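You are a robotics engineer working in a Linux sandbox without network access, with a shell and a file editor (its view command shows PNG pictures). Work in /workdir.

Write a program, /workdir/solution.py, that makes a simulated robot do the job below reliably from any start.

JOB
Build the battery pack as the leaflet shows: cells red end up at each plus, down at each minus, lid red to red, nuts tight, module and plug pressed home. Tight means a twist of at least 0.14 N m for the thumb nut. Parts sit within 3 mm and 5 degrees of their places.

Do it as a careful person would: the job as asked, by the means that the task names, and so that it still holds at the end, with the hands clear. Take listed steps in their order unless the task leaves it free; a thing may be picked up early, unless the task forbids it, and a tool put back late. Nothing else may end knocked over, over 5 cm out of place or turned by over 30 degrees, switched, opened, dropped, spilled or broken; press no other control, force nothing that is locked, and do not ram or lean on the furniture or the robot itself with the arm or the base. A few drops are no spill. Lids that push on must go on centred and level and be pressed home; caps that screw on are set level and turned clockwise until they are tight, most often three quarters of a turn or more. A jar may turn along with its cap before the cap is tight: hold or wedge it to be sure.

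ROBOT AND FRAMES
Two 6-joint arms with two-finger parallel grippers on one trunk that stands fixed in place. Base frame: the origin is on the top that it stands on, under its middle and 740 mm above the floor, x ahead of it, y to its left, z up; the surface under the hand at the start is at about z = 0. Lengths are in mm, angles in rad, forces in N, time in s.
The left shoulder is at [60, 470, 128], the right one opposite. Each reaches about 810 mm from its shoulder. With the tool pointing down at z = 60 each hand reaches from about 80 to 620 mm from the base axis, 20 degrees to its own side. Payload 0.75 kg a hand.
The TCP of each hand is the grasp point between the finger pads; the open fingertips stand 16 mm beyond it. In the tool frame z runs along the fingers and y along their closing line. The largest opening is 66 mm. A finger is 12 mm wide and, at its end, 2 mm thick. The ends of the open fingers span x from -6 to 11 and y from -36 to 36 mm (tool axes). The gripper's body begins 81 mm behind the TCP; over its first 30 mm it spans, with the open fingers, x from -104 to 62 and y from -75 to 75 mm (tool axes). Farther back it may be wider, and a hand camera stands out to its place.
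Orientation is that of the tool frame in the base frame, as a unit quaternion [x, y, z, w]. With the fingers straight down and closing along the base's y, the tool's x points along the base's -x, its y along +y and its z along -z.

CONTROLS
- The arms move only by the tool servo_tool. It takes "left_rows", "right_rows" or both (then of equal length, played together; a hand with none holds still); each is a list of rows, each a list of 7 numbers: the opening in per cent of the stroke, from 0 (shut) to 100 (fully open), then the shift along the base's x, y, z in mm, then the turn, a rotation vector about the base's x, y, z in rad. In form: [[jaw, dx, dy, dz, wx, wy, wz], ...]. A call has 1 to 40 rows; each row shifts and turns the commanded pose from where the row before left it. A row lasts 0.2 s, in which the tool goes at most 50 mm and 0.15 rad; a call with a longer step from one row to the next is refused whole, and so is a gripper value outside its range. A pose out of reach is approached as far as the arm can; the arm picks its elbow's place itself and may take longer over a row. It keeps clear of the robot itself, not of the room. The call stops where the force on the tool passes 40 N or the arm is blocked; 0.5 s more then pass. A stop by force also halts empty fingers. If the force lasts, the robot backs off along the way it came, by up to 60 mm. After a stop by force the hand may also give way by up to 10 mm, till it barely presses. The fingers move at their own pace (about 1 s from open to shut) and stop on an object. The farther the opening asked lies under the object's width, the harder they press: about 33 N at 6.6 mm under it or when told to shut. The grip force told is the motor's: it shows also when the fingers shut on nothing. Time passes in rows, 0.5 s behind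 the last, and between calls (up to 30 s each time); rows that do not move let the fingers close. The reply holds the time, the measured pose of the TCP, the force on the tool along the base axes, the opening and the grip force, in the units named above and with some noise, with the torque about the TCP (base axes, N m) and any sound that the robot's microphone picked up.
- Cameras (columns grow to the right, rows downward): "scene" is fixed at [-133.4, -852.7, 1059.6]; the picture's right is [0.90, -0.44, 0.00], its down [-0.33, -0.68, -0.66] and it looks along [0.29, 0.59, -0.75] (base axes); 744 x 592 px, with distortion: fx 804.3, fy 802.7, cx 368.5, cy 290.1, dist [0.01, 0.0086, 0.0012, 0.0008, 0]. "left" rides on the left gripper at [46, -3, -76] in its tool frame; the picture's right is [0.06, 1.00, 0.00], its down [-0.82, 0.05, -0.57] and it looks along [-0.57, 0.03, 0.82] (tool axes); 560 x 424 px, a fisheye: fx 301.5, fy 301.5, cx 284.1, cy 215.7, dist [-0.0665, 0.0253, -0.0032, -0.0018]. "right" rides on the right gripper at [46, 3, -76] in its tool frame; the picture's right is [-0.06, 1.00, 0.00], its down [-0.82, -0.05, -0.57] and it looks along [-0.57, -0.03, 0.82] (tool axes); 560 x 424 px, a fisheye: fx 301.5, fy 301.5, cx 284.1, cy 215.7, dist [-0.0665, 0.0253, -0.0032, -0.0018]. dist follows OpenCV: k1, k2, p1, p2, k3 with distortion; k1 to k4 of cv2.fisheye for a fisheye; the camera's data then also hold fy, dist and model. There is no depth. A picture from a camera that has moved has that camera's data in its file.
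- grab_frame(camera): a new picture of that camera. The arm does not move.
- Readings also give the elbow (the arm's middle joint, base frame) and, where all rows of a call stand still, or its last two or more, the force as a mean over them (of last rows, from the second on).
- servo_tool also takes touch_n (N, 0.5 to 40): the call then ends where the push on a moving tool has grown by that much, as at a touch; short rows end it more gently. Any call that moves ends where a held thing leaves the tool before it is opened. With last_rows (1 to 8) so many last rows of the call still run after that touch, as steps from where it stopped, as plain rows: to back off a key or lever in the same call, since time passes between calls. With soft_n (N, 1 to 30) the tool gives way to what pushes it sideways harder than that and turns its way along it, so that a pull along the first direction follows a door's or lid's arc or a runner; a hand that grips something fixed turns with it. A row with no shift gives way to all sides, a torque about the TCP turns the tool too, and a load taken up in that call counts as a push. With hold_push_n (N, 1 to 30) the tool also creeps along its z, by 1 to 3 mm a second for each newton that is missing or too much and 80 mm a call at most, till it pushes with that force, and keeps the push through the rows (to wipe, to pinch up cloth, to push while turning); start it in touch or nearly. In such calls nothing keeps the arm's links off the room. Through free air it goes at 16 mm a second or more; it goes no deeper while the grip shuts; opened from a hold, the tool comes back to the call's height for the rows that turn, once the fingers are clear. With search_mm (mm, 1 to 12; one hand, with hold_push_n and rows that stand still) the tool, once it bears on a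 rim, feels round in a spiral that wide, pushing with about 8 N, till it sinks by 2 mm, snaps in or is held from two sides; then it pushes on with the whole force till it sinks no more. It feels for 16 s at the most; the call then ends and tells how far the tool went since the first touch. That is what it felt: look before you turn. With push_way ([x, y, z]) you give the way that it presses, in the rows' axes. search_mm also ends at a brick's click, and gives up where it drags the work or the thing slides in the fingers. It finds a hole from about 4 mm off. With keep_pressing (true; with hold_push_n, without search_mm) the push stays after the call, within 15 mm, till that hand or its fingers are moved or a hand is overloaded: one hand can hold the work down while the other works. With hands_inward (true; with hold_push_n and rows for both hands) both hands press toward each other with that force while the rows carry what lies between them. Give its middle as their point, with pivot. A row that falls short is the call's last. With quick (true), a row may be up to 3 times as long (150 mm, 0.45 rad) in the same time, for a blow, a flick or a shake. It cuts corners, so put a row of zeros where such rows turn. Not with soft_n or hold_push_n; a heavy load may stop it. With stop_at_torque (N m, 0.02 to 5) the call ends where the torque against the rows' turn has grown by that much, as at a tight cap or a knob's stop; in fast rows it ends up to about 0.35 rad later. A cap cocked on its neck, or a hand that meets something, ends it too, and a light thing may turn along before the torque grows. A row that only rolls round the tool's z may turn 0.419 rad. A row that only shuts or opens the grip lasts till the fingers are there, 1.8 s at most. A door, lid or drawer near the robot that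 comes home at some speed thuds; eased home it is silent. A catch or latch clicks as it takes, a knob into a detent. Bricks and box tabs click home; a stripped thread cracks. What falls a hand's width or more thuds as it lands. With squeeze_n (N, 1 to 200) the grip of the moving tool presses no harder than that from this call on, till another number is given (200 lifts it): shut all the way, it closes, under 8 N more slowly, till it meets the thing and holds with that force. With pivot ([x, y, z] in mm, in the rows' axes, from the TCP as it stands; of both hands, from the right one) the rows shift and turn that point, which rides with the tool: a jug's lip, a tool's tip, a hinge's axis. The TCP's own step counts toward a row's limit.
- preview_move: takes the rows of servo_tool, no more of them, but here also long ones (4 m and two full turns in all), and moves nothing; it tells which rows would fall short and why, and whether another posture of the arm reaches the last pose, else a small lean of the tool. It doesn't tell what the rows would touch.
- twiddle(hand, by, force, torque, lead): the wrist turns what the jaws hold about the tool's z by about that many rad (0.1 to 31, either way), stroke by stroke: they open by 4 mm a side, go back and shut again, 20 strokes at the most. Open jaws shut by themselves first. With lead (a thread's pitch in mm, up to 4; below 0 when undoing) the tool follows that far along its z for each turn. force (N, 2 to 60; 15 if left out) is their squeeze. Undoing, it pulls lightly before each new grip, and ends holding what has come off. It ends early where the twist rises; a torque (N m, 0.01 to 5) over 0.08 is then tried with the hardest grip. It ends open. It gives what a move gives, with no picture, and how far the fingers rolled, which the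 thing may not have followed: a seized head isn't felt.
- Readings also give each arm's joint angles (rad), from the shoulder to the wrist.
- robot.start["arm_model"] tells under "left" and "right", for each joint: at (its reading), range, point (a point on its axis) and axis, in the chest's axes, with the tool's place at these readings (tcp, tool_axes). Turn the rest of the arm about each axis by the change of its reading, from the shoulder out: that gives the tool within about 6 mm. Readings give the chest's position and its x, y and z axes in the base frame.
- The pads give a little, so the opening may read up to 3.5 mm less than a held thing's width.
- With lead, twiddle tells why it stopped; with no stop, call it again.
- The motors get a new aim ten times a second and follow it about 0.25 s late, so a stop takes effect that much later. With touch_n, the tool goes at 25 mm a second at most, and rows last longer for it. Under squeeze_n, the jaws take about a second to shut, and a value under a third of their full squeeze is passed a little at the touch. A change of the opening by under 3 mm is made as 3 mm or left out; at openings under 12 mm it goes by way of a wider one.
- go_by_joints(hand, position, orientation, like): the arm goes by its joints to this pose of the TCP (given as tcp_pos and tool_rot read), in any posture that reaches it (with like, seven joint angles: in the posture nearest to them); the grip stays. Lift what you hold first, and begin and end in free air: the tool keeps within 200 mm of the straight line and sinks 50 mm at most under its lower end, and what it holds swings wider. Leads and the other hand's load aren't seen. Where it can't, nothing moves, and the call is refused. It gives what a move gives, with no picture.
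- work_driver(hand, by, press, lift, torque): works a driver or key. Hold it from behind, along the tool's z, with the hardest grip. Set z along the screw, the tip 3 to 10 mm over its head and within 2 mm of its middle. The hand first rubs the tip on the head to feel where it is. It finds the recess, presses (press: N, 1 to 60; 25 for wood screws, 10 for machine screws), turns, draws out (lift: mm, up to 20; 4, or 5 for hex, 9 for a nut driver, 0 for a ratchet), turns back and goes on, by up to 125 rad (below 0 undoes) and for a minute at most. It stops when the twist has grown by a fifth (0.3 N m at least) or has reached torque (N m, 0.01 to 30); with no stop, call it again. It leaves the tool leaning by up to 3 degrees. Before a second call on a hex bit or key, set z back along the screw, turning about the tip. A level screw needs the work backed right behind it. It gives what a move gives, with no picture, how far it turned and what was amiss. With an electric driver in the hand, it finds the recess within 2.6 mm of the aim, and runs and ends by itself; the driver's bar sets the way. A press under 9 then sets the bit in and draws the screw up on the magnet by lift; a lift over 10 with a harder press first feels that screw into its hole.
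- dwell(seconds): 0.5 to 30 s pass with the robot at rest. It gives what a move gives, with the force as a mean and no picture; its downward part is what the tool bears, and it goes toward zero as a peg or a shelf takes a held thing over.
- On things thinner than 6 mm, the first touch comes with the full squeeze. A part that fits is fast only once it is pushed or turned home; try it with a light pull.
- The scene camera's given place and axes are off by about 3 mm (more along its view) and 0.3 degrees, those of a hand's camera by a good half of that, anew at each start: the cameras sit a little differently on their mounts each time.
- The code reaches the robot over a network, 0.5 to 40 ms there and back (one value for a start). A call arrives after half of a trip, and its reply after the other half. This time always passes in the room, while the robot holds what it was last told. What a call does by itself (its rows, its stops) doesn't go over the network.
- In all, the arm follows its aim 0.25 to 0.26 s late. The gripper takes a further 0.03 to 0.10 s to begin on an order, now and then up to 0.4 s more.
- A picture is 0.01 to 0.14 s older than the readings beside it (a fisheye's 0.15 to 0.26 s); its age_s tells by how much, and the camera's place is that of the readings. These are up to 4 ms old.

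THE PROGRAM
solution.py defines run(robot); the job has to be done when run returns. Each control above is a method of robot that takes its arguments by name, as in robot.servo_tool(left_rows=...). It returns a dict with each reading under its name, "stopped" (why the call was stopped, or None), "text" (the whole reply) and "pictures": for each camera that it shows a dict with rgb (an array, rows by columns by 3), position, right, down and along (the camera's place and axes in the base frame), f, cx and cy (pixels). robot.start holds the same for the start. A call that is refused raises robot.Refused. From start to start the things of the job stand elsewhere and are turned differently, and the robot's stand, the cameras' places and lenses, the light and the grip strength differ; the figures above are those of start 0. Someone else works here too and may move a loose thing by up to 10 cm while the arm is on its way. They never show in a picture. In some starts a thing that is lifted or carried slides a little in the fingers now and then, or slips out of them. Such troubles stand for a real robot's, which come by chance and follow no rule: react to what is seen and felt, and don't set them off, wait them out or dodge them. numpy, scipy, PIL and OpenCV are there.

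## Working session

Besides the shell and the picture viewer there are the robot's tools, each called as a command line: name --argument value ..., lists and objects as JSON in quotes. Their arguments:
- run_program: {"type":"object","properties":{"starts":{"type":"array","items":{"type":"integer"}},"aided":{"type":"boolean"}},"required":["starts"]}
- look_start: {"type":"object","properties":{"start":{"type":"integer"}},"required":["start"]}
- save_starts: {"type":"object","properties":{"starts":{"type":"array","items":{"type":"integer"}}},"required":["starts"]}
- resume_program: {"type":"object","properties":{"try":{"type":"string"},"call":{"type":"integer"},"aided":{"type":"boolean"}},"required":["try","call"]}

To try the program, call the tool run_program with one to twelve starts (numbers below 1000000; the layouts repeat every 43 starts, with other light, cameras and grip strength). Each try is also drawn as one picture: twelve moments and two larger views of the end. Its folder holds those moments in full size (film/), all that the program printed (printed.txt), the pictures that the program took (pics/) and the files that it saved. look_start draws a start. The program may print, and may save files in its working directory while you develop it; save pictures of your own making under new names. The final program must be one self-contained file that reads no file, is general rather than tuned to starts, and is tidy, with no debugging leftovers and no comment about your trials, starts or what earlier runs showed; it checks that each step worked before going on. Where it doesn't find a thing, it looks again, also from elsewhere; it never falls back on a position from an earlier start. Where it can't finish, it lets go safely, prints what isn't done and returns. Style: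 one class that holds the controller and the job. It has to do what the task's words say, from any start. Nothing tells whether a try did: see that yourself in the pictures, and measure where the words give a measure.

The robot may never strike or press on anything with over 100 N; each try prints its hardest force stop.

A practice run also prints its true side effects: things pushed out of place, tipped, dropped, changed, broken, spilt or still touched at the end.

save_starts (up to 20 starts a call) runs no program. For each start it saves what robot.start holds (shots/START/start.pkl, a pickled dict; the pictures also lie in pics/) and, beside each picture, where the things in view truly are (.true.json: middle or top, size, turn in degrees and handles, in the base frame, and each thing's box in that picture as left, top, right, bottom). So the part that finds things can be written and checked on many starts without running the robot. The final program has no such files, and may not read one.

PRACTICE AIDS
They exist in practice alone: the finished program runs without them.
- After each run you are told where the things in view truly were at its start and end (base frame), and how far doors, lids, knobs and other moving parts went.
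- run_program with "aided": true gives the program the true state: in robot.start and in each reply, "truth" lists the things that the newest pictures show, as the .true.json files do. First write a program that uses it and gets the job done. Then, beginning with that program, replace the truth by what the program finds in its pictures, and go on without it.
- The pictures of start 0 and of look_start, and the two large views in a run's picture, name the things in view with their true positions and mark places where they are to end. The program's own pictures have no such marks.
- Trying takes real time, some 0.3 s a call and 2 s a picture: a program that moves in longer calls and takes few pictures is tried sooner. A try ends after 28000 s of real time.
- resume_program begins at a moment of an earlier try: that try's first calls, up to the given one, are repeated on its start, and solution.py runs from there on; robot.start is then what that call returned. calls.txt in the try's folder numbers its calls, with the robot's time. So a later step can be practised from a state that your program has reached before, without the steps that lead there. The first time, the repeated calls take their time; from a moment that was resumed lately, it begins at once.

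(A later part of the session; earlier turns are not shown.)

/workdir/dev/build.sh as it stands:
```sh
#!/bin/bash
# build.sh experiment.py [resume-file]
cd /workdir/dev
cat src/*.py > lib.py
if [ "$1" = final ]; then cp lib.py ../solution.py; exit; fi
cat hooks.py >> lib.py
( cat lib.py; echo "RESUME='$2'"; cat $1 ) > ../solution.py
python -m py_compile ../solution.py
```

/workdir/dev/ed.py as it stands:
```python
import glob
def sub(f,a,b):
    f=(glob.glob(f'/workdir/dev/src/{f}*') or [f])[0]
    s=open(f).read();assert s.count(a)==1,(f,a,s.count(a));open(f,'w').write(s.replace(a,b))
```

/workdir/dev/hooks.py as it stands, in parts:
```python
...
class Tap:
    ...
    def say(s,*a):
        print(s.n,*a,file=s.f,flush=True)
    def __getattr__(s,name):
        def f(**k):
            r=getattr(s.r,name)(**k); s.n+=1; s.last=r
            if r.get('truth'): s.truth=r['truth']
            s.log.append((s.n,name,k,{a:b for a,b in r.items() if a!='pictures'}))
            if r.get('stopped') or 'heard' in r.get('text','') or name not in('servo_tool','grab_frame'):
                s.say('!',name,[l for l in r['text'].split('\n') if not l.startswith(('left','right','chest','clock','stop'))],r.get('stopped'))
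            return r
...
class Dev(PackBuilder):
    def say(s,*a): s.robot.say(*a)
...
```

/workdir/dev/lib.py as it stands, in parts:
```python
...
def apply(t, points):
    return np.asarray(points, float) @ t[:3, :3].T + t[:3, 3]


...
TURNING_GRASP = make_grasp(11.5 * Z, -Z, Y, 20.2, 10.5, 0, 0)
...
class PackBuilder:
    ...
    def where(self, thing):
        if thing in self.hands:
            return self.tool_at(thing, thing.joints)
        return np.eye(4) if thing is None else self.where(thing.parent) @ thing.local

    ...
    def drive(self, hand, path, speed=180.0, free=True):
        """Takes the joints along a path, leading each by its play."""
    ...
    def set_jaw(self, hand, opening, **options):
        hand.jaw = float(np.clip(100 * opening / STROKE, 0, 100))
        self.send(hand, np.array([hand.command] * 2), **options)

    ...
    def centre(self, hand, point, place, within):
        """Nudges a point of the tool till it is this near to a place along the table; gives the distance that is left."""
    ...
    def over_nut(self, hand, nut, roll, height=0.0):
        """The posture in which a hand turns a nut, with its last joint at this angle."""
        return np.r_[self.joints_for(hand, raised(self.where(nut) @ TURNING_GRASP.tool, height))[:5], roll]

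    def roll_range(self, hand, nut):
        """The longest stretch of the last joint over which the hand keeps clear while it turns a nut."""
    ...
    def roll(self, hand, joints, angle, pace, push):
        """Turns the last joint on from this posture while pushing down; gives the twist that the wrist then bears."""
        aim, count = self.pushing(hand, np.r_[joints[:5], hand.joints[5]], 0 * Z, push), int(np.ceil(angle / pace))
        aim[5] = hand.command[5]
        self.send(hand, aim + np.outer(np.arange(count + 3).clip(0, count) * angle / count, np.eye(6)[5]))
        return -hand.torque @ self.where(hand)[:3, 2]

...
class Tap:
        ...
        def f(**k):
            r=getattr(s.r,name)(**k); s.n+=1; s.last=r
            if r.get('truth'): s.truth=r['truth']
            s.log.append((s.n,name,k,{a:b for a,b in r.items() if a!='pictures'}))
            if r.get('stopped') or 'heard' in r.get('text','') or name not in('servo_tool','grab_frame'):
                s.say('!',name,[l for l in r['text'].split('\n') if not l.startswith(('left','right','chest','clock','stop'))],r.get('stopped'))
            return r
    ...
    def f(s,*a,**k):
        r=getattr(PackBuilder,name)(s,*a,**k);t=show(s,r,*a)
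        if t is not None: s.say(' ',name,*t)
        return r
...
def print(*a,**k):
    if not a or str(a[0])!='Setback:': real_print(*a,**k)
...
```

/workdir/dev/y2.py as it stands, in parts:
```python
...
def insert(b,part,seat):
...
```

```bash
cd /workdir/dev; cat src/40_arm.py src/55_motion.py; cat > /tmp/q.py <<'E'
import sys;sys.path.insert(0,'/workdir/dev')
from lib import *
import re
d='/workdir/runs/050_start108'
import os;print([f for f in os.listdir(d) if not f.endswith('.pkl')])
E
python /tmp/q.py; sed -n '340,352p;372,374p' ../runs/050_start108/calls.txt | cut -c1-400
```

```text
# ---------------------------------------------------------------- the arms

SHOULDERS = dict(left=np.array([60, 470, 128.1]), right=np.array([60, -470, 128.1]))
JOINT_AXES = (Z, Y, Y, Z, Y, Z)
LINKS = np.array([[0, 0, 0], [59.55, 0, 300], [0, 0, 200], [0, 0, 100], [0, 0, 104.7], [0, 0, 95]])
UPPER_ARM, FOREARM, HAND = length(LINKS[1]), 300.0, 199.7
ELBOW_OFFSET = np.arctan2(LINKS[1, 0], LINKS[1, 2])
JOINT_LOW, JOINT_HIGH = np.array([[-2.7, -1.5, 0.52, -1.9, 0.3, -2.98], [2.7, 1.17, 2.9, 1.9, 2.14, 2.98]])
PLAY = np.array([5.5, 10, 6, 1.5, 2, 3]) * 1e-3
MASSES = [(1, (20, 0, 190), 0.8), (2, (0, 0, 180), 1.2), (5, (0, 0, -20), 0.9)]
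SOFTNESS = np.array([0, 18, 23, 0, 0, 0]) * 1e-6
COMPLIANCE = np.array([2.6, 2.8, 3.2, 12, 15, 12]) * 1e-6
STROKE = 66.1


def chain(joints):
    """The frames of the six joints and of the tool, from the shoulder."""
    frames, end = [], np.eye(4)
    for axis, angle, link in zip(JOINT_AXES, joints, LINKS):
        frames.append(end @ spin(axis, angle))
        end = frames[-1] @ pose(link)
    return frames + [end]


def solve_joints(tools):
    """Joint angles, elbow up, for tool poses given from the shoulder; out of reach the elbow comes out straight."""
    axes = tools[..., :3, :3]
    wrist = tools[..., :3, 3] - HAND * axes[..., 2]
    swing, out = np.arctan2(wrist[..., 1], wrist[..., 0]), length(wrist[..., :2])
    bend = np.arccos(((length(wrist) ** 2 - UPPER_ARM ** 2 - FOREARM ** 2) / (2 * UPPER_ARM * FOREARM)).clip(-1, 1))
    lean = np.arctan2(out, wrist[..., 2]) - np.arctan2(FOREARM * np.sin(bend), UPPER_ARM + FOREARM * np.cos(bend))
    forearm = Rotation.from_euler("ZY", np.stack([swing, lean + bend], -1).reshape(-1, 2)).as_matrix()
    rest = np.swapaxes(forearm.reshape(axes.shape), -1, -2) @ axes
    return np.stack([swing, lean - ELBOW_OFFSET, bend + ELBOW_OFFSET, np.arctan2(rest[..., 1, 2], rest[..., 0, 2]),
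                     np.arccos(rest[..., 2, 2].clip(-1, 1)), np.arctan2(rest[..., 2, 1], -rest[..., 2, 0])], -1)


def droop(joints):
    """How far each joint must be led against the arm's weight."""
    frames = chain(joints)
    masses = [(apply(frames[i], place), mass) for i, place, mass in MASSES]
    return SOFTNESS * [sum(mass * np.cross(at - frames[j][:3, 3], Z) for at, mass in masses[max(0, min(j - 1, 2)):])
                       @ frames[j][:3, :3] @ JOINT_AXES[j] for j in range(6)]


def ramp(distance, speed):
    """The share of a move that is done after each row, starting and ending gently."""
    return (1 - np.cos(np.linspace(0, np.pi, 3 + int(np.ceil(8 * distance / speed))))) / 2


def finger_balls():
    balls = []
    for z in (14.5, 12, 9, 5.5, 1.5, -3, -8.5, -15, -23, -32, -43, -56):
        back, front = -0.36 * (16 - z), 9.7 + 0.21 * (16 - z)
        inner, outer = 0.1 * (16 - z), min(2.7 + 0.4 * (16 - z), 28)
        radius = (outer - inner) / 2
        balls += [(x, inner + radius, z, radius) for x in np.linspace(back + radius * 0.8, front - radius * 0.8, 4)]
    return np.array(balls)


FINGER_BALLS = finger_balls()
BODY_BALLS = np.array([(x, y, -97, 22) for x in (-20, 10, 40) for y in (-54, -27, 0, 27, 54)]
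                      + [(x, y, z, 24) for x, z in ((-50, -110), (-82, -105), (-85, -135)) for y in (-12, 12)]
                      + [(0, 0, z, 45) for z in (-130, -165, -200, -215)], float)


def hand_balls(opening):
    """Balls that fill the gripper, in the tool's frame: x, y, z and radius."""
    finger = FINGER_BALLS + [0, opening / 2, 0, 0]
    return np.concatenate([finger, finger * [1, -1, 1, 1], BODY_BALLS])


def part_balls(shape):
    """Balls that roughly fill a part."""
    size = shape.high - shape.low
    radius = size.min() / 2
    lines = [np.linspace(low + radius, high - radius, 1 + int(np.ceil((high - low) / radius - 2.1)))
             for low, high in zip(shape.low, shape.high)]
    centres = np.stack(np.meshgrid(*lines), -1).reshape(-1, 3)
    return np.c_[centres, np.full(len(centres), radius)]


TRUNK = [(make_shape([disc(ANY, 0, 0, 49, (0, 45)), disc(ANY, 0, 0, 42, (45, 105))]), np.eye(4)),
         (make_shape([disc(ANY, 0, 0, 28, (0, 560))]), pose((0, 0, 85), turn(-0.38 * Y)))]
ARM_FOOT = make_shape([disc(ANY, 0, 0, 115, (0, 14)), disc(ANY, 0, 0, 75, (14, 170)),
                       box(ANY, (-215, 0), span(110), (0, 55))])
TRUNK += [(ARM_FOOT, pose(shoulder * (X + Y))) for shoulder in SHOULDERS.values()]
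PARKED = np.array([0, -0.35, 1.9, 0, 1.59, 0])
    # ------------------------------------------------------------ moving

    def call(self, control, **arguments):
        reply = getattr(self.robot, control)(**arguments)
        self.snaps += any(line.startswith("heard") and "snap" in line for line in reply["text"].splitlines())
        for hand in self.hands:
            axes = Rotation.from_quat(reply[hand.name + "_tool_rot"]).as_matrix()
            joints = solve_joints(pose(reply[hand.name + "_tcp_pos"] - hand.shoulder, axes))
            if length(joints - hand.joints) > 0.004 or hand.name in str(arguments):
                self.set_joints(hand, joints)
            hand.opening, hand.angles = reply[hand.name + "_grip_width"], reply[hand.name + "_joint angles"]
            hand.force, hand.torque = (np.array(reply[hand.name + name]) for name in ("_force", "_torque"))
        return reply

    @staticmethod
    def lose_command(hand):
        """After a stop, the arm's commanded pose is known only roughly."""
        hand.command, hand.bias, hand.way = hand.joints + droop(hand.joints), np.zeros(6), np.zeros(6)

    def get_in_step(self, hand):
        """In free air, commands the arm to where it is, so that the commanded pose is known again."""
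        self.lose_command(hand)
        tool = pose(hand.shoulder) @ chain(hand.command)[-1]
        with suppress(self.robot.Refused):
            self.call("go_by_joints", hand=hand.name, position=tool[:3, 3].tolist(), like=list(hand.angles),
                      orientation=Rotation.from_matrix(tool[:3, :3]).as_quat().tolist())

    def send(self, hand, aims, **options):
        """Commands these joint angles, one a row."""
        for first in range(0, len(aims), 40):
            batch = aims[first:first + 40]
            tools = np.array([chain(joints)[-1] for joints in (hand.command, *batch)])
            turns = Rotation.from_matrix(tools[1:, :3, :3] @ tools[:-1, :3, :3].transpose(0, 2, 1)).as_rotvec()
            rows = np.c_[np.full(len(batch), hand.jaw), np.diff(tools[:, :3, 3], axis=0), turns]
            reply = self.call("servo_tool", **{hand.name + "_rows": rows.tolist()}, **options)
            hand.command = batch[-1]
            if reply["stopped"]:
                self.lose_command(hand)
                raise Setback(f"the {hand.name} arm was stopped: {reply['stopped']}")
        return reply

    def learn_play(self, hand, before, way):
        """In free air a joint that has moved trails its command by all its play, any other by no more than that."""
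        slack = hand.command - hand.joints - droop(hand.joints) - hand.bias
        moved = (abs(hand.joints - before) > 0.002) & (way != 0)
        turned = moved & (way == -hand.way)
        hand.play = (hand.play + 0.1 * turned * (slack * way - hand.play)).clip(0.4 * PLAY, 2.5 * PLAY)
        hand.bias = hand.bias + slack - np.where(moved, way * hand.play, slack.clip(-hand.play, hand.play))
        hand.way = np.where(moved, way, hand.way)
        if length((chain(hand.joints + hand.bias)[-1] - chain(hand.joints)[-1])[:3, 3]) > 24:
            self.lose_command(hand)
            raise Setback(f"the {hand.name} arm falls short of its aim")

    def drive(self, hand, path, speed=180.0, free=True):
        """Takes the joints along a path, leading each by its play."""
        before, points = hand.joints, np.array([hand.joints, *path])
        points = np.concatenate([points[:1], *[np.linspace(a, b, 2 + int(length(b - a) / 0.05))[1:]
                                               for a, b in zip(points, points[1:])]])
        tools = np.array([chain(joints)[-1] for joints in points])
        cost = np.maximum.reduce([length(np.diff(tools[:, :3, 3], axis=0)), 330 * abs(np.diff(points, axis=0)).max(1),
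                                  330 * length(np.diff(tools[:, :3, :3], axis=0).reshape(-1, 9)) / np.sqrt(2)])
        done = np.r_[0, np.cumsum(cost + 1e-9)]
        stops = np.column_stack([np.interp(ramp(done[-1], speed) * done[-1], done, column) for column in points.T])
        ways = np.sign(np.gradient(stops, axis=0)) * (np.ptp(stops, axis=0) > 0.001)
        aims = [stop + droop(stop) + hand.bias + hand.play * way for stop, way in zip(stops, ways)]
        self.send(hand, np.array([*aims, aims[-1]]))
        if free:
            self.learn_play(hand, before, ways[-1])

    def glide(self, hand, tool, speed=60.0, free=True):
        """Moves the tool along a straight line."""
        start = self.where(hand)
        way = untwist(inverse(start) @ tool)
        shares = np.linspace(0, 1, 2 + int(length(way[:3]) / 10))[1:]
        path = self.joints_for(hand, np.array([start @ twist(way * share) for share in shares]))
        if (path < JOINT_LOW - 0.2).any() or (abs(path) > 3.04).any():
            raise Setback(f"out of the {hand.name} arm's reach")
        self.drive(hand, path, speed, free)

    def nudge(self, hand, point, place, speed=25.0, free=True):
        """Brings a point of the tool to a place by a pure shift of the command, which is finer than its turns."""
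        before, now = hand.joints, apply(self.where(hand), point)
        tool, shift = chain(hand.command)[-1], (place - now) @ self.foot(hand)[:3, :3]
        aim, *beside = solve_joints(np.array([pose(shift + step) @ tool for step in (0 * X, X, Y, Z)]))
        centre = aim - droop(before + aim - hand.command) - hand.bias - before
        effect = np.array([apply(self.tool_at(hand, before + (aim - hand.command) / 2 + step), point)
                           for step in 1e-3 * np.r_[np.zeros((1, 6)), np.eye(6)]])
        effect, extra = 1e3 * (effect[1:] - effect[0]), np.zeros(3)
        slack = hand.command - before - droop(before) - hand.bias
        high, low = (hand.play * np.where(side * slack > 0, 1, 0.7) for side in (1, -1))
        for spread in (5, 2, 0.8, 0.3, 0.1):
            tries = extra + spread * self.random.standard_normal((1500, 3))
            pull = centre + tries @ (beside - aim)
            miss = (now + (pull - pull.clip(-low, high)) @ effect - place) * [1, 1, 0.5]
            extra = tries[((miss ** 2).sum(1) + 0.002 * (tries ** 2).sum(1)).argmin()]
        aims = solve_joints(np.array([pose(share * shift + min(1, 2 * share) * extra) @ tool
                                      for share in (*ramp(length(shift), speed)[1:], 1)]))
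        self.send(hand, aims)
        if free:
            self.learn_play(hand, before, np.sign(hand.joints - before))

    def set_jaw(self, hand, opening, **options):
        hand.jaw = float(np.clip(100 * opening / STROKE, 0, 100))
        self.send(hand, np.array([hand.command] * 2), **options)

    def pushing(self, hand, joints, point, force):
        """The command with which the arm stays in this posture while a point of the tool pushes straight down."""
        lever = adjoint(pose(-apply(self.where(hand), point))) @ self.motion(hand)[:, hand.slot][:, :6]
        lead = -force * lever[2] * COMPLIANCE
        return joints + droop(joints) + hand.bias + lead + lead.clip(-hand.play, hand.play)

['log.txt', 'film', 'calls.txt', 'solution.py', 'printed.txt', 'pics', 'film.png']
340 667.9 s servo_tool
341 671.5 s servo_tool
342 673.0 s servo_tool
343 679.4 s servo_tool
344 679.4 s grab_frame
345 681.4 s servo_tool
346 682.8 s servo_tool
347 684.1 s servo_tool
348 685.7 s servo_tool
349 686.6 s servo_tool
350 687.5 s servo_tool
351 688.5 s servo_tool
352 689.4 s servo_tool
372 708.3 s servo_tool
373 709.2 s servo_tool
374 710.1 s servo_tool
```

```bash
cd /workdir/dev; cat src/45_grasps.py src/50_state.py
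```

```text
# ---------------------------------------------------------------- grasps

def make_seat(parent, local, entry, hover):
    """A part's place in its parent (the table is None), and the heights above it at which it enters and is clear."""
    return Record(parent=parent, local=local, entry=entry, hover=hover)


def make_grasp(centre, approach, closing, width, depth, cost, ahead=4.0):
    """The tool's pose in a part's frame that has the part's centre of grip so far ahead of and beyond the TCP."""
    axes = np.column_stack([np.cross(closing, approach), closing, approach])
    return Record(tool=pose(centre - axes @ (ahead, 0, depth), axes), width=width, opening=width + min(12, 0.7 * width),
                  cost=cost, unsteady=(centre[0] / 35) ** 2)


def leaning(closing, degrees):
    return turn(np.radians(degrees) * closing) @ -Z


def both_ways(*leans):
    return [way * lean for lean in leans for way in (1, -1)]


def fan(centre, closings, width, depth, leans, cost=0.0):
    """Grasps that lean from straight down by these angles about the closing line."""
    return [make_grasp(np.array(centre), leaning(closing, lean), closing, width, depth,
                       cost + 0.3 * (min(abs(lean), 180 - abs(lean)) / 45) ** 2) for closing in closings for lean in leans]


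def flipped(grasps):
    return [Record(**{**vars(grasp), "tool": spin(Y, np.pi) @ grasp.tool}) for grasp in grasps]


def for_relay(grasps):
    """Grasps that serve only to lay a part down elsewhere, not to fit it."""
    return [Record(**{**vars(grasp), "unsteady": np.inf}) for grasp in grasps]


def bar_grasps(closings):
    return [grasp for x in (0, 22, -22, 44, -44, 66, -66)
            for grasp in fan((x, 0, 6.5), closings, 30, 11, [0, *both_ways(15, 30)], (x / 90) ** 2)]


CELL_GRASPS = (fan((0, 0, 18), [Y], 18, 3, [0, *both_ways(12, 24, 36)])
               + fan((0, 0, 19), [Y], 18, 11, both_ways(35, 45, 55), 0.5)
               + [make_grasp(0 * Z, X, Y, 18, 10, 0.2)])
GRASPS = dict(
    cell=CELL_GRASPS + flipped(CELL_GRASPS),
    spacer=bar_grasps([Y]), lid=bar_grasps([Y, -Y]),
    nut=fan((0, 0, 11.5), [Y], 20.2, 10.5, [0])
    + for_relay(fan((0, 0, 11.5), [Y], 20.2, 10.5, both_ways(15, 30, 45, 60, 75, 90, 105, 120))
                + fan((0, 0, 9), [Y], 20.2, 13, both_ways(140, 160, 179))),
    module=fan((0, 0, 14.5), [Y, -Y], 12.5, 12, [0]) + fan((0, 0, 15), [Y, -Y], 12.5, 13.3, both_ways(15, 30), 0.1)
    + for_relay(fan((0, 0, 8.7), [X, -X], 46, 12, both_ways(20, 35), 0.5)),
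    plug=fan((0, 0, 15.5), [X, -X], 18.6, 13.5, [0, *both_ways(35, 45, 55, 72, 90, 108, 125)]))
TURNING_GRASP = make_grasp(11.5 * Z, -Z, Y, 20.2, 10.5, 0, 0)
# The turns after which a part is as before.
EQUALS = {kind: np.array([spin(Z, 2 * np.pi * i / count) for i in range(count)])
          for kind, count in dict(cell=24, nut=24, spacer=2, plug=2, lid=1, module=1).items()}
# How a part can be left lying on the table.
RESTS = dict(cell=[pose(9 * Z, turn(np.pi / 2 * Y))], plug=[pose((0, 16, 5.7), turn(np.pi / 2 * X)), np.eye(4)],
             **{kind: [np.eye(4)] for kind in ("cradle", "stand", "spacer", "lid", "nut", "module")})
# How else it may lie once it has been dropped.
TUMBLES = dict(cell=[pose(CELL_HALF * Z), pose(CELL_HALF * Z) @ spin(Y, np.pi)],
               nut=[pose(height * Z) @ spin(Y, tilt) @ pose(-8 * Z)
                    for height, tilt in ((9.6, np.pi / 3), (10.16, np.pi / 2), (8, np.pi))])


def rests_of(part):
    return RESTS[part.kind] + (TUMBLES.get(part.kind, []) if part.dropped else [])



# ---------------------------------------------------------------- the controller and the job

KINDS = ["cradle", "stand", *["cell"] * 6, "spacer", "lid", "nut", "nut", "module", "plug"]
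# Spread of an arm's errors: joint offsets, shift and turn of its foot, and what is left at the tool in any posture.
ARM_SPREAD = np.array([0.02, 0.008, 0.008, 0.05, 0.025, 0.03, 4, 4, 3, 0.007, 0.007, 0.003,
                       0.5, 0.5, 0.5, 0.004, 0.004, 0.002])
CAMERA_SPREAD = np.array([3, 3, 6, 0.006, 0.006, 0.006])
# The angles after which a nut holds on its stud and up to which it runs free, and the twists (N m) at which it is snug, tight and amply tight.
FIRST_TURN, RUN_DOWN, SNUG, TIGHT, AMPLE = 0.7, 34.0, 0.09, 0.15, 0.2
ASIDE = [(0, 0), (1.3, 0), (-1.3, 0), (0, 1.3), (0, -1.3), (2.6, 0), (-2.6, 0)]


def make_steps(cradle, lid):
    """The leaflet's steps in their order: a kind of part goes into a seat, or the nut in a seat is tightened."""
    def step(name, kind, parent, local, entry, hover):
        return Record(name=name, kind=kind, seat=make_seat(parent, local, entry, hover), tight=None)

    def tightening(name, nut):
        return Record(name=name, kind="nut", seat=nut.seat, tight=False)

    first, second = (step(f"set on thumb nut {i + 1}", "nut", cradle, pose((x, 0, 90.3)), 1.0, 32)
                     for i, x in enumerate(STUDS))
    return [*[step(f"put a cell into socket {i + 1}", "cell", cradle,
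                   pose((SOCKETS[i], 0, CELL_IN_CRADLE)) @ spin(X, np.pi * i), 12.7, 75) for i in (0, 2, 4, 1, 3, 5)],
            step("put on the spacer", "spacer", cradle, pose(POST_TOP * Z), 28.3, 55),
            step("put on the lid", "lid", cradle, pose((CELL_IN_CRADLE + CELL_HALF) * Z), 15.5, 45),
            first, tightening("tighten thumb nut 1", first), second, tightening("tighten thumb nut 2", second),
            step("press in the module", "module", lid, pose((MODULE_X, 0, 11.2)), 7.8, 38),
            step("press in the plug", "plug", lid, pose((PLUG_X, 0, 11.2)), 7.8, 38)]


class Setback(Exception):
    """A step did not go as meant; the job takes stock and tries again."""


class NoWay(Setback):
    """An arm has no clear way to a pose."""


class Impasse(Exception):
    """The job can't be finished."""


class PackBuilder:
    def __init__(self, robot):
        self.robot, self.random = robot, np.random.default_rng(0)
        self.hands = [self.make_hand(name, slice(18 * i, 18 * i + 18)) for i, name in enumerate(SHOULDERS)]
        self.scene_camera = Record(name="scene", slot=slice(36, 42), parent=None, mount=np.eye(4),
                                   local=camera_pose(robot.start["pictures"]["scene"]))
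        self.parts = [Record(kind=kind, shape=SHAPES[kind], slot=slice(42 + 6 * i, 48 + 6 * i), parent=None, local=None,
                             seat=None, match=None, hint=None, ghost=[], rough=True, dropped=False, tried=[], turned=0.0)
                      for i, kind in enumerate(KINDS)]
        self.cradle, self.stand, self.lid = (self.parts[KINDS.index(kind)] for kind in ("cradle", "stand", "lid"))
        self.covariance = np.diag(np.r_[ARM_SPREAD, ARM_SPREAD, CAMERA_SPREAD, np.zeros(6 * len(KINDS))] ** 2)
        self.fixtures, self.steps, self.snaps = list(TRUNK), make_steps(self.cradle, self.lid), 0

    def make_hand(self, name, slot):
        start, shoulder = self.robot.start, SHOULDERS[name]
        picture, opening = start["pictures"][name], start[name + "_grip_width"]
        tool = pose(start[name + "_tcp_pos"], Rotation.from_quat(start[name + "_tool_rot"]).as_matrix())
        joints, given = solve_joints(pose(-shoulder) @ tool), inverse(tool) @ camera_pose(picture)
        view = make_view(picture, given, opening)
        return Record(name=name, shoulder=shoulder, slot=slot, error=np.zeros(18), given_mount=given,
                      mount=measure_mount(view, given, opening), sight=Record(lens=view.lens, free=view.free), joints=joints,
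                      command=joints, bias=np.zeros(6), play=PLAY, way=np.zeros(6), opening=opening,
                      jaw=100.0, held=None, leg=None, angles=start[name + "_joint angles"], force=0 * Z, torque=0 * Z)

    # ------------------------------------------------------------ where things are

    def lineage(self, part):
        """A part and the parts that bear it, from the lowest up."""
        return [*self.lineage(part.parent), part] if part in self.parts else []

    def known(self, kind=None):
        return [part for part in self.parts
                if kind in (None, part.kind) and all(link.local is not None for link in self.lineage(part))]

    @staticmethod
    def foot(hand):
        return pose(hand.shoulder, np.eye(3)) @ twist(hand.error[6:12])

    def tool_at(self, hand, joints):
        """Where the tool truly is at these readings of the joints."""
        return self.foot(hand) @ chain(joints + hand.error[:6])[-1] @ twist(hand.error[12:])

    def joints_for(self, hand, tools):
        return solve_joints(inverse(self.foot(hand)) @ tools @ inverse(twist(hand.error[12:]))) - hand.error[:6]

    def where(self, thing):
        if thing in self.hands:
            return self.tool_at(thing, thing.joints)
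        return np.eye(4) if thing is None else self.where(thing.parent) @ thing.local

    def motion(self, thing):
        """How each entry of the filter's state shifts and turns a hand or a part, in the base frame."""
        if thing is None:
            return np.zeros((6, len(self.covariance)))
        if thing in self.hands:
            result, foot = self.motion(None), self.foot(thing)
            axes = [adjoint(foot @ frame)[:, 3:] @ axis for frame, axis in zip(chain(thing.joints), JOINT_AXES)]
            result[:, thing.slot] = np.column_stack([*axes, adjoint(foot), adjoint(self.where(thing))])
        else:
            result = self.motion(thing.parent)
            result[:, thing.slot] = adjoint(self.where(thing))
        return result

    def link(self, hand, part):
        """How each entry of the state moves a part against a hand's camera, in the part's frame."""
        return adjoint(inverse(self.where(part))) @ (self.motion(part) - self.motion(hand))

    def loosen(self, part, shift, yaw, rise=0.0, tilt=0.0):
        """Allows that a part has moved by about so much: along the table, about the upright, up, and out of level."""
        axes = np.kron(np.eye(2), self.where(part)[:3, :3])
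        spread = axes.T @ np.diag([shift, shift, rise, tilt, tilt, yaw]) ** 2 @ axes
        if part.kind in ("cell", "nut"):
            spread[5] = spread[:, 5] = 0
        self.covariance[part.slot, part.slot] += spread

    def assign(self, part, parent, where, spread, seat=None):
        """Takes a part to be at this pose, on or in the parent (the table is None), whatever was known before."""
        part.local, part.parent, part.seat, part.ghost = inverse(self.where(parent)) @ where, parent, seat, []
        self.covariance[part.slot] = self.covariance[:, part.slot] = 0
        self.loosen(part, *spread)

    def correct(self, change):
        for hand in self.hands:
            hand.error = hand.error + change[hand.slot]
        for thing in (self.scene_camera, *self.known()):
            thing.local = thing.local @ twist(change[thing.slot])

    def snapshot(self):
        return self.covariance.copy(), [(thing, dict(vars(thing))) for thing in (*self.hands, *self.parts, self.scene_camera)]

    def restore(self, snapshot):
        self.covariance = snapshot[0].copy()
        for thing, fields in snapshot[1]:
            vars(thing).update(fields)

    def set_joints(self, hand, joints):
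        """Takes new readings; what is left of the arm's error fades as its posture changes."""
        keep, rest = np.exp(-length(joints - hand.joints) / 0.7), slice(hand.slot.start + 12, hand.slot.stop)
        self.covariance[rest] *= keep
        self.covariance[:, rest] *= keep
        self.covariance[rest, rest] += np.diag((1 - keep ** 2) * ARM_SPREAD[12:] ** 2)
        hand.error[12:] *= keep
        hand.joints = joints

    def scene(self, ignore=()):
        return [(part.shape, self.where(part)) for part in self.known() if part not in ignore] + self.fixtures

    # ------------------------------------------------------------ looking

    def picture(self, hand):
        picture = self.robot.grab_frame(camera=hand.name)["pictures"][hand.name]
        if hand is self.scene_camera:
            view = make_view(picture)
        else:
            self.set_joints(hand, solve_joints(pose(-hand.shoulder) @ camera_pose(picture) @ inverse(hand.given_mount)))
            view = make_view(picture, hand.mount, hand.opening)
        view.hand, view.camera = hand, self.where(hand) @ hand.mount
        return view

    def look(self, hand):
        view = self.picture(hand)
        for part in self.known():
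            self.loosen(part, 0.05, 0.0005)
        self.refine(view)
        return view

    def edges_in(self, view, parts):
        scene, known = self.scene(), self.known()
        edges = {part: visible_edges(view, scene, known.index(part)) for part in parts}
        return {part: found for part, found in edges.items() if len(found.point) >= 8}

    def refine(self, view):
        """Fits arm and parts to a picture, and notes for each part what share of its edges was found there."""
        def change_by(step):
            change[:] += step
            self.correct(step)
            view.camera = self.where(view.hand) @ view.hand.mount

        change, (values, vectors) = np.zeros(len(self.covariance)), np.linalg.eigh(self.covariance)
        change_by(0 * change)
        for part in self.parts:
            part.match = None
        parts = [part for part in self.known() if length(self.where(part)[:3, 3] - view.camera[:3, 3]) < 2.3 * view.lens.f[0]]
        root = vectors * np.sqrt(values.clip(0))
        edges = self.edges_in(view, parts)
        for group in [parts, *[[part] for part in parts]]:
            for scale in (1.0, 0.3):
                step, rest = self.search(view, {part: edges[part] for part in group if part in edges}, scale * root)
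                if step is None:
                    break
                change_by(step)
                edges = {part: found for part, found in edges.items() if part not in group}
                edges.update(self.edges_in(view, group))
                searched = rest / scale
            if group is parts and (step is not None or scale < 1):
                root = searched
        covariance = self.covariance
        for reach in (4, 2, 2):
            step, covariance = self.settle(view, edges, change, reach)
            change_by(step)
            if reach == 4:
                edges = self.edges_in(view, parts)
            else:
                edges = {part: found for part, found in edges.items() if part.match > 0.25}
        self.covariance = (covariance + covariance.T) / 2

    def search(self, view, edges, root):
        """A wide search along the changes that move these edges most; gives the change and the spread that is left."""
        if not edges:
            return None, root
        for part, found in edges.items():
            place_edges(view, found, self.where(part))
        effect = np.concatenate([found.slope @ self.link(view.hand, part) for part, found in edges.items()]) @ root
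        few = slice(None, None, 1 + len(effect) // 400)
        ways, sizes, mixes = np.linalg.svd(effect[few], full_matrices=False)
        count = min(6, (sizes > 0.7 * np.sqrt(len(ways))).sum())
        if not count:
            return None, root
        joined = Record(**{name: np.concatenate([getattr(found, name) for found in edges.values()])[few]
                           for name in ("pixel", "normal", "colours")})
        basis = root @ mixes[:count].T
        mix = search_edges(view, joined, ways[:, :count] * sizes[:count], self.random)
        return basis @ mix, root - basis @ mixes[:count]

    def settle(self, view, edges, change, reach):
        """One robust update of the filter from the edges nearest to where they are expected."""
        measures = [(part, place_edges(view, found, self.where(part)).slope, self.link(view.hand, part),
                     *nearest_edges(view, found, reach)) for part, found in edges.items()]
        step, size = np.zeros(len(change)), len(change)
        for scale in (reach / 2, reach / 3, reach / 4):
            information, pull = np.zeros((size, size)), np.zeros(size)
            for part, slope, link, offset, weight in measures:
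                miss, distance = offset - slope @ (link @ step), length(self.where(part)[:3, 3] - view.camera[:3, 3])
                part.match = np.mean((abs(miss) < max(1, 0.45 * view.lens.f[0] / distance)) & (weight > 0.1))
                weighted, flaw = slope.T * (2 * weight / (1 + (miss / scale) ** 2)), 0.05 + 0.0008 * distance
                flaws = np.repeat([flaw, flaw / part.shape.radius], 3) ** 2
                weighted = link.T @ np.linalg.solve(np.eye(6) + weighted @ slope * flaws, weighted)
                information, pull = information + weighted @ slope @ link, pull + weighted @ offset
            covariance = np.linalg.solve(np.eye(size) + self.covariance @ information, self.covariance)
            step = covariance @ (pull + information @ change) - change
        return step, covariance

    def seen(self, view, part):
        """Whether a fitted picture shows a part where it is thought to be; None if too little of it is in sight."""
        fit, area = agreement(view, self.scene(), self.known().index(part))
        size = part.shape.radius * view.lens.f[0] / length(self.where(part)[:3, 3] - view.camera[:3, 3])
        if part.match is None or area < 200:
            return None
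        if part.match > 0.25 and fit > 0.33:
            return True
        return False if area > 0.06 * size ** 2 and (fit < 0.5 or part.parent is None) else None
```

```bash
cd /workdir/dev; cat > y9.py <<'E'
def experiment(b):
    nut=[p for p in b.parts if p.kind=='nut' and p.parent is b.cradle][0];hand=b.hands[1]
    low,high=b.roll_range(hand,nut);b.say('range',low,high,hand.joints)
    b.drive(hand,[b.over_nut(hand,nut,hand.joints[5],4)],60)
    b.centre(hand,10*Z,apply(b.where(nut)@TURNING_GRASP.tool,10*Z),1.0)
    b.set_jaw(hand,0);posture=hand.joints
    for i in range(6):
        b.roll(hand,posture,.2,.1,3);b.say(hand.joints,hand.command,hand.angles,b.robot.last['clock'],np.round(b.robot.log[-1][2]['right_rows'],3).tolist());b.say(b.robot.last['text'] if i<3 else '')
E
python - <<'E'
import sys;sys.path.insert(0,'/workdir/dev')
from ed import sub
s=open('/workdir/dev/hooks.py').read()
if 'too many calls' not in s:
    s=s.replace("            r=getattr(s.r,name)(**k); s.n+=1; s.last=r\n","            if s.n>2500: raise RuntimeError('too many calls')\n            r=getattr(s.r,name)(**k); s.n+=1; s.last=r\n")
    open('/workdir/dev/hooks.py','w').write(s)
E
mkdir -p /workdir/keep; cp ../runs/050_start108/post_344.pkl ../runs/050_start108/ck_285.pkl /workdir/keep/; ./build.sh y9.py /workdir/keep/post_344.pkl; df -h /workdir | tail -1
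```

```text
/dev/vda        252G   46G   36G  56% /
```

resume_program --try "050_start108" --call 344 --aided false

```text
start 108: the program ran to its end; ended at 692 s after 10 calls; force stops 0; side effects: pack nut is still touched; picture: runs/051_start108/film.png
truly, at the start (base frame, mm): cell cradle middle [164.0, 37.0, 45.0], turned -18.0 degrees; teal cell middle [272.0, 302.0, 38.0], turned -96.0 degrees; teal cell middle [236.0, 344.0, 38.0], turned -46.0 degrees; teal cell middle [228.0, 268.0, 38.0], turned 4.0 degrees; teal cell middle [232.0, 306.0, 38.0], turned 54.0 degrees; teal cell middle [276.0, 339.0, 38.0], turned 104.0 degrees; teal cell middle [268.0, 264.0, 38.0], turned 154.0 degrees; yellow cell spacer middle [83.0, -119.0, 6.0], turned -164.0 degrees; contact lid middle [280.0, -175.0, 10.0], turned -92.0 degrees; thumb nut middle [339.0, -107.0, 8.0], turned -144.0 degrees; thumb nut middle [381.0, -37.0, 8.0], turned 57.0 degrees; blue protection module middle [364.0, 445.0, 9.0], turned -85.0 degrees; orange link plug middle [394.0, -229.0, 6.0], turned 53.0 degrees; battery pack leaflet middle [534.0, 124.0, 133.0], turned -83.0 degrees; cell stand middle [252.0, 304.0, 10.0], turned -96.0 degrees
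truly, at the end (base frame, mm): cell cradle middle [164.0, 37.0, 45.0], turned -17.0 degrees; teal cell middle [154.0, 40.0, 43.0], turned -167.0 degrees; teal cell middle [217.0, 20.0, 43.0], turned -27.0 degrees; teal cell middle [196.0, 27.0, 43.0], turned 128.0 degrees; teal cell middle [175.0, 33.0, 43.0], turned 132.0 degrees; teal cell middle [112.0, 53.0, 43.0], turned 47.0 degrees; teal cell middle [133.0, 47.0, 43.0], turned -172.0 degrees; yellow cell spacer middle [164.0, 37.0, 69.0], turned -17.0 degrees; contact lid middle [164.0, 37.0, 85.0], turned -17.0 degrees; thumb nut middle [89.0, 61.0, 93.0], turned 88.0 degrees; thumb nut middle [381.0, -37.0, 8.0], turned 57.0 degrees; blue protection module middle [364.0, 445.0, 9.0], turned -85.0 degrees; orange link plug middle [394.0, -229.0, 6.0], turned 53.0 degrees; cell stand middle [252.0, 303.0, 10.0], turned -96.0 degrees; battery pack leaflet middle [534.0, 124.0, 133.0], turned -83.0 degrees
0 setbacks; real 10 s
```

```bash
cd /workdir/dev; cut -c1-330 ../runs/051_start108/log.txt | grep -v '^left\|^chest'
```

```text
344 range -1.5999999999999992 2.6000000000000045 [ 1.54  0.67  0.95 -0.04  1.51 -2.53]
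346   nudge [-0.2  1.   1.3] F [1. 4. 1.] w 32.0
347   nudge [-0.1  0.3  0.1] F [0. 4. 1.] w 32.0
348   set_jaw F [1. 2. 1.] w 19.1
349   roll 0.20 T 0.05 F [-1.  0.  6.] w 19.1 []
349 [ 1.54  0.67  1.   -0.05  1.45 -2.33] [ 1.54  0.66  1.   -0.04  1.45 -2.33] [1.541, 0.665, 0.0, 1.004, -0.047, 1.452, -2.327] 686.8 [[0.0, -0.978, -1.034, -10.582, -0.023, -0.001, 0.003], [0.0, 0.0, 0.0, 0.0, 0.005, 0.003, -0.1], [0.0, 0.0, 0.0, 0.0, 0.005, 0.003, -0.1], [0.0, 0.0, 0.0, 0.0, 0.0, 0.0, 0.0], [0.0, 0.0, 0.0, 0
349 clock: 686.8
right_tcp_pos: [85.1, 64.3, 98.1]
right_tool_rot: [0.934, 0.357, 0.025, 0.0]
right_force: [-0.8, 0.2, 5.6]
right_mean force: [0.07, 0.63, 4.82]
right_torque: [-0.16, 0.0, 0.05]
right_grip_width: 19.1
right_finger_force: 33.1
right_joint angles: [1.541, 0.665, 0.0, 1.004, -0.047, 1.452, -2.327]
right_elbow: [66.9, -238.1, 327.0]
right joints allow a turn about the tool's z of: [0.0, -0.698]
350   roll 0.20 T 0.06 F [ 0. -3.  3.] w 19.1 []
350 [ 1.54  0.67  1.   -0.05  1.45 -2.32] [ 1.54  0.66  1.   -0.04  1.45 -2.13] [1.541, 0.665, 0.0, 1.004, -0.047, 1.452, -2.314] 687.7 [[0.0, -0.0, 0.004, -0.001, 0.0, 0.0, 0.0], [0.0, 0.0, 0.0, -0.0, 0.005, 0.003, -0.1], [0.0, 0.0, 0.0, 0.0, 0.005, 0.003, -0.1], [0.0, 0.0, 0.0, 0.0, 0.0, 0.0, 0.0], [0.0, 0.0, 0.0, 0.0, 0.0, 0.
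350 clock: 687.7
right_tcp_pos: [85.1, 64.3, 98.1]
right_tool_rot: [0.936, 0.352, 0.025, -0.001]
right_force: [0.1, -2.7, 2.6]
right_torque: [-0.05, -0.07, 0.06]
right_grip_width: 19.1
right_finger_force: 33.1
right_joint angles: [1.541, 0.665, 0.0, 1.004, -0.047, 1.452, -2.314]
right_elbow: [66.9, -238.1, 327.0]
right hand out of reach, approached as far as the arm can: row 2 (row 2: the arm would meet the robot's body; short by 0.0 mm and 0.087 rad)
right joints allow a turn about the tool's z of: [0.0, -0.698]
351   roll 0.20 T 0.06 F [ 0. -3.  4.] w 19.1 []
351 [ 1.54  0.67  1.   -0.05  1.45 -2.31] [ 1.54  0.66  1.   -0.04  1.45 -1.93] [1.541, 0.667, 0.0, 1.004, -0.047, 1.452, -2.314] 688.7 [[0.0, 0.002, -0.007, -0.002, -0.0, -0.0, -0.0], [0.0, 0.0, 0.0, 0.0, 0.005, 0.003, -0.1], [0.0, 0.0, 0.0, 0.0, 0.005, 0.003, -0.1], [0.0, 0.0, 0.0, 0.0, 0.0, 0.0, 0.0], [0.0, 0.0, 0.0, 0.0, 0.0
351 clock: 688.7
right_tcp_pos: [85.1, 64.3, 98.1]
right_tool_rot: [0.936, 0.351, 0.025, 0.0]
right_force: [0.5, -2.7, 3.5]
right_torque: [-0.1, -0.08, 0.06]
right_grip_width: 19.1
right_finger_force: 33.3
right_joint angles: [1.541, 0.667, 0.0, 1.004, -0.047, 1.452, -2.314]
right_elbow: [66.9, -238.1, 327.0]
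right hand out of reach, approached as far as the arm can: row 2 (row 2: the arm would meet the robot's body; short by 0.0 mm and 0.105 rad)
right joints allow a turn about the tool's z of: [0.0, -0.698]
352   roll 0.20 T 0.05 F [ 0. -2.  3.] w 19.1 []
352 [ 1.54  0.67  1.   -0.05  1.45 -2.31] [ 1.54  0.66  1.   -0.04  1.45 -1.73] [1.541, 0.667, 0.0, 1.004, -0.047, 1.452, -2.314] 689.6 [[0.0, -0.002, 0.008, 0.002, 0.0, 0.0, 0.0], [0.0, 0.0, 0.0, 0.0, 0.005, 0.003, -0.1], [0.0, 0.0, 0.0, 0.0, 0.005, 0.003, -0.1], [0.0, 0.0, 0.0, 0.0, 0.0, 0.0, 0.0], [0.0, 0.0, 0.0, 0.0, 0.0, 0.
352 
353   roll 0.20 T 0.03 F [ 0. -3.  2.] w 19.1 []
353 [ 1.54  0.67  1.   -0.05  1.45 -2.31] [ 1.54  0.66  1.   -0.04  1.45 -1.53] [1.541, 0.667, 0.0, 1.004, -0.047, 1.452, -2.314] 690.5 [[0.0, 0.0, 0.0, 0.0, 0.0, 0.0, 0.0], [0.0, 0.0, 0.0, 0.0, 0.005, 0.003, -0.1], [0.0, 0.0, 0.0, -0.0, 0.005, 0.003, -0.1], [0.0, 0.0, 0.0, 0.0, 0.0, 0.0, 0.0], [0.0, 0.0, 0.0, 0.0, 0.0, 0.0, 0.0
353 
354   roll 0.20 T 0.06 F [-0. -2.  3.] w 19.1 []
354 [ 1.54  0.67  1.   -0.05  1.45 -2.31] [ 1.54  0.66  1.   -0.04  1.45 -1.33] [1.541, 0.667, 0.0, 1.002, -0.047, 1.452, -2.314] 691.5 [[0.0, 0.0, 0.0, 0.0, 0.0, 0.0, 0.0], [0.0, 0.0, 0.0, 0.0, 0.005, 0.003, -0.1], [0.0, 0.0, 0.0, 0.0, 0.005, 0.003, -0.1], [0.0, 0.0, 0.0, 0.0, 0.0, 0.0, 0.0], [0.0, 0.0, 0.0, 0.0, 0.0, 0.0, 0.0]
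354 
```

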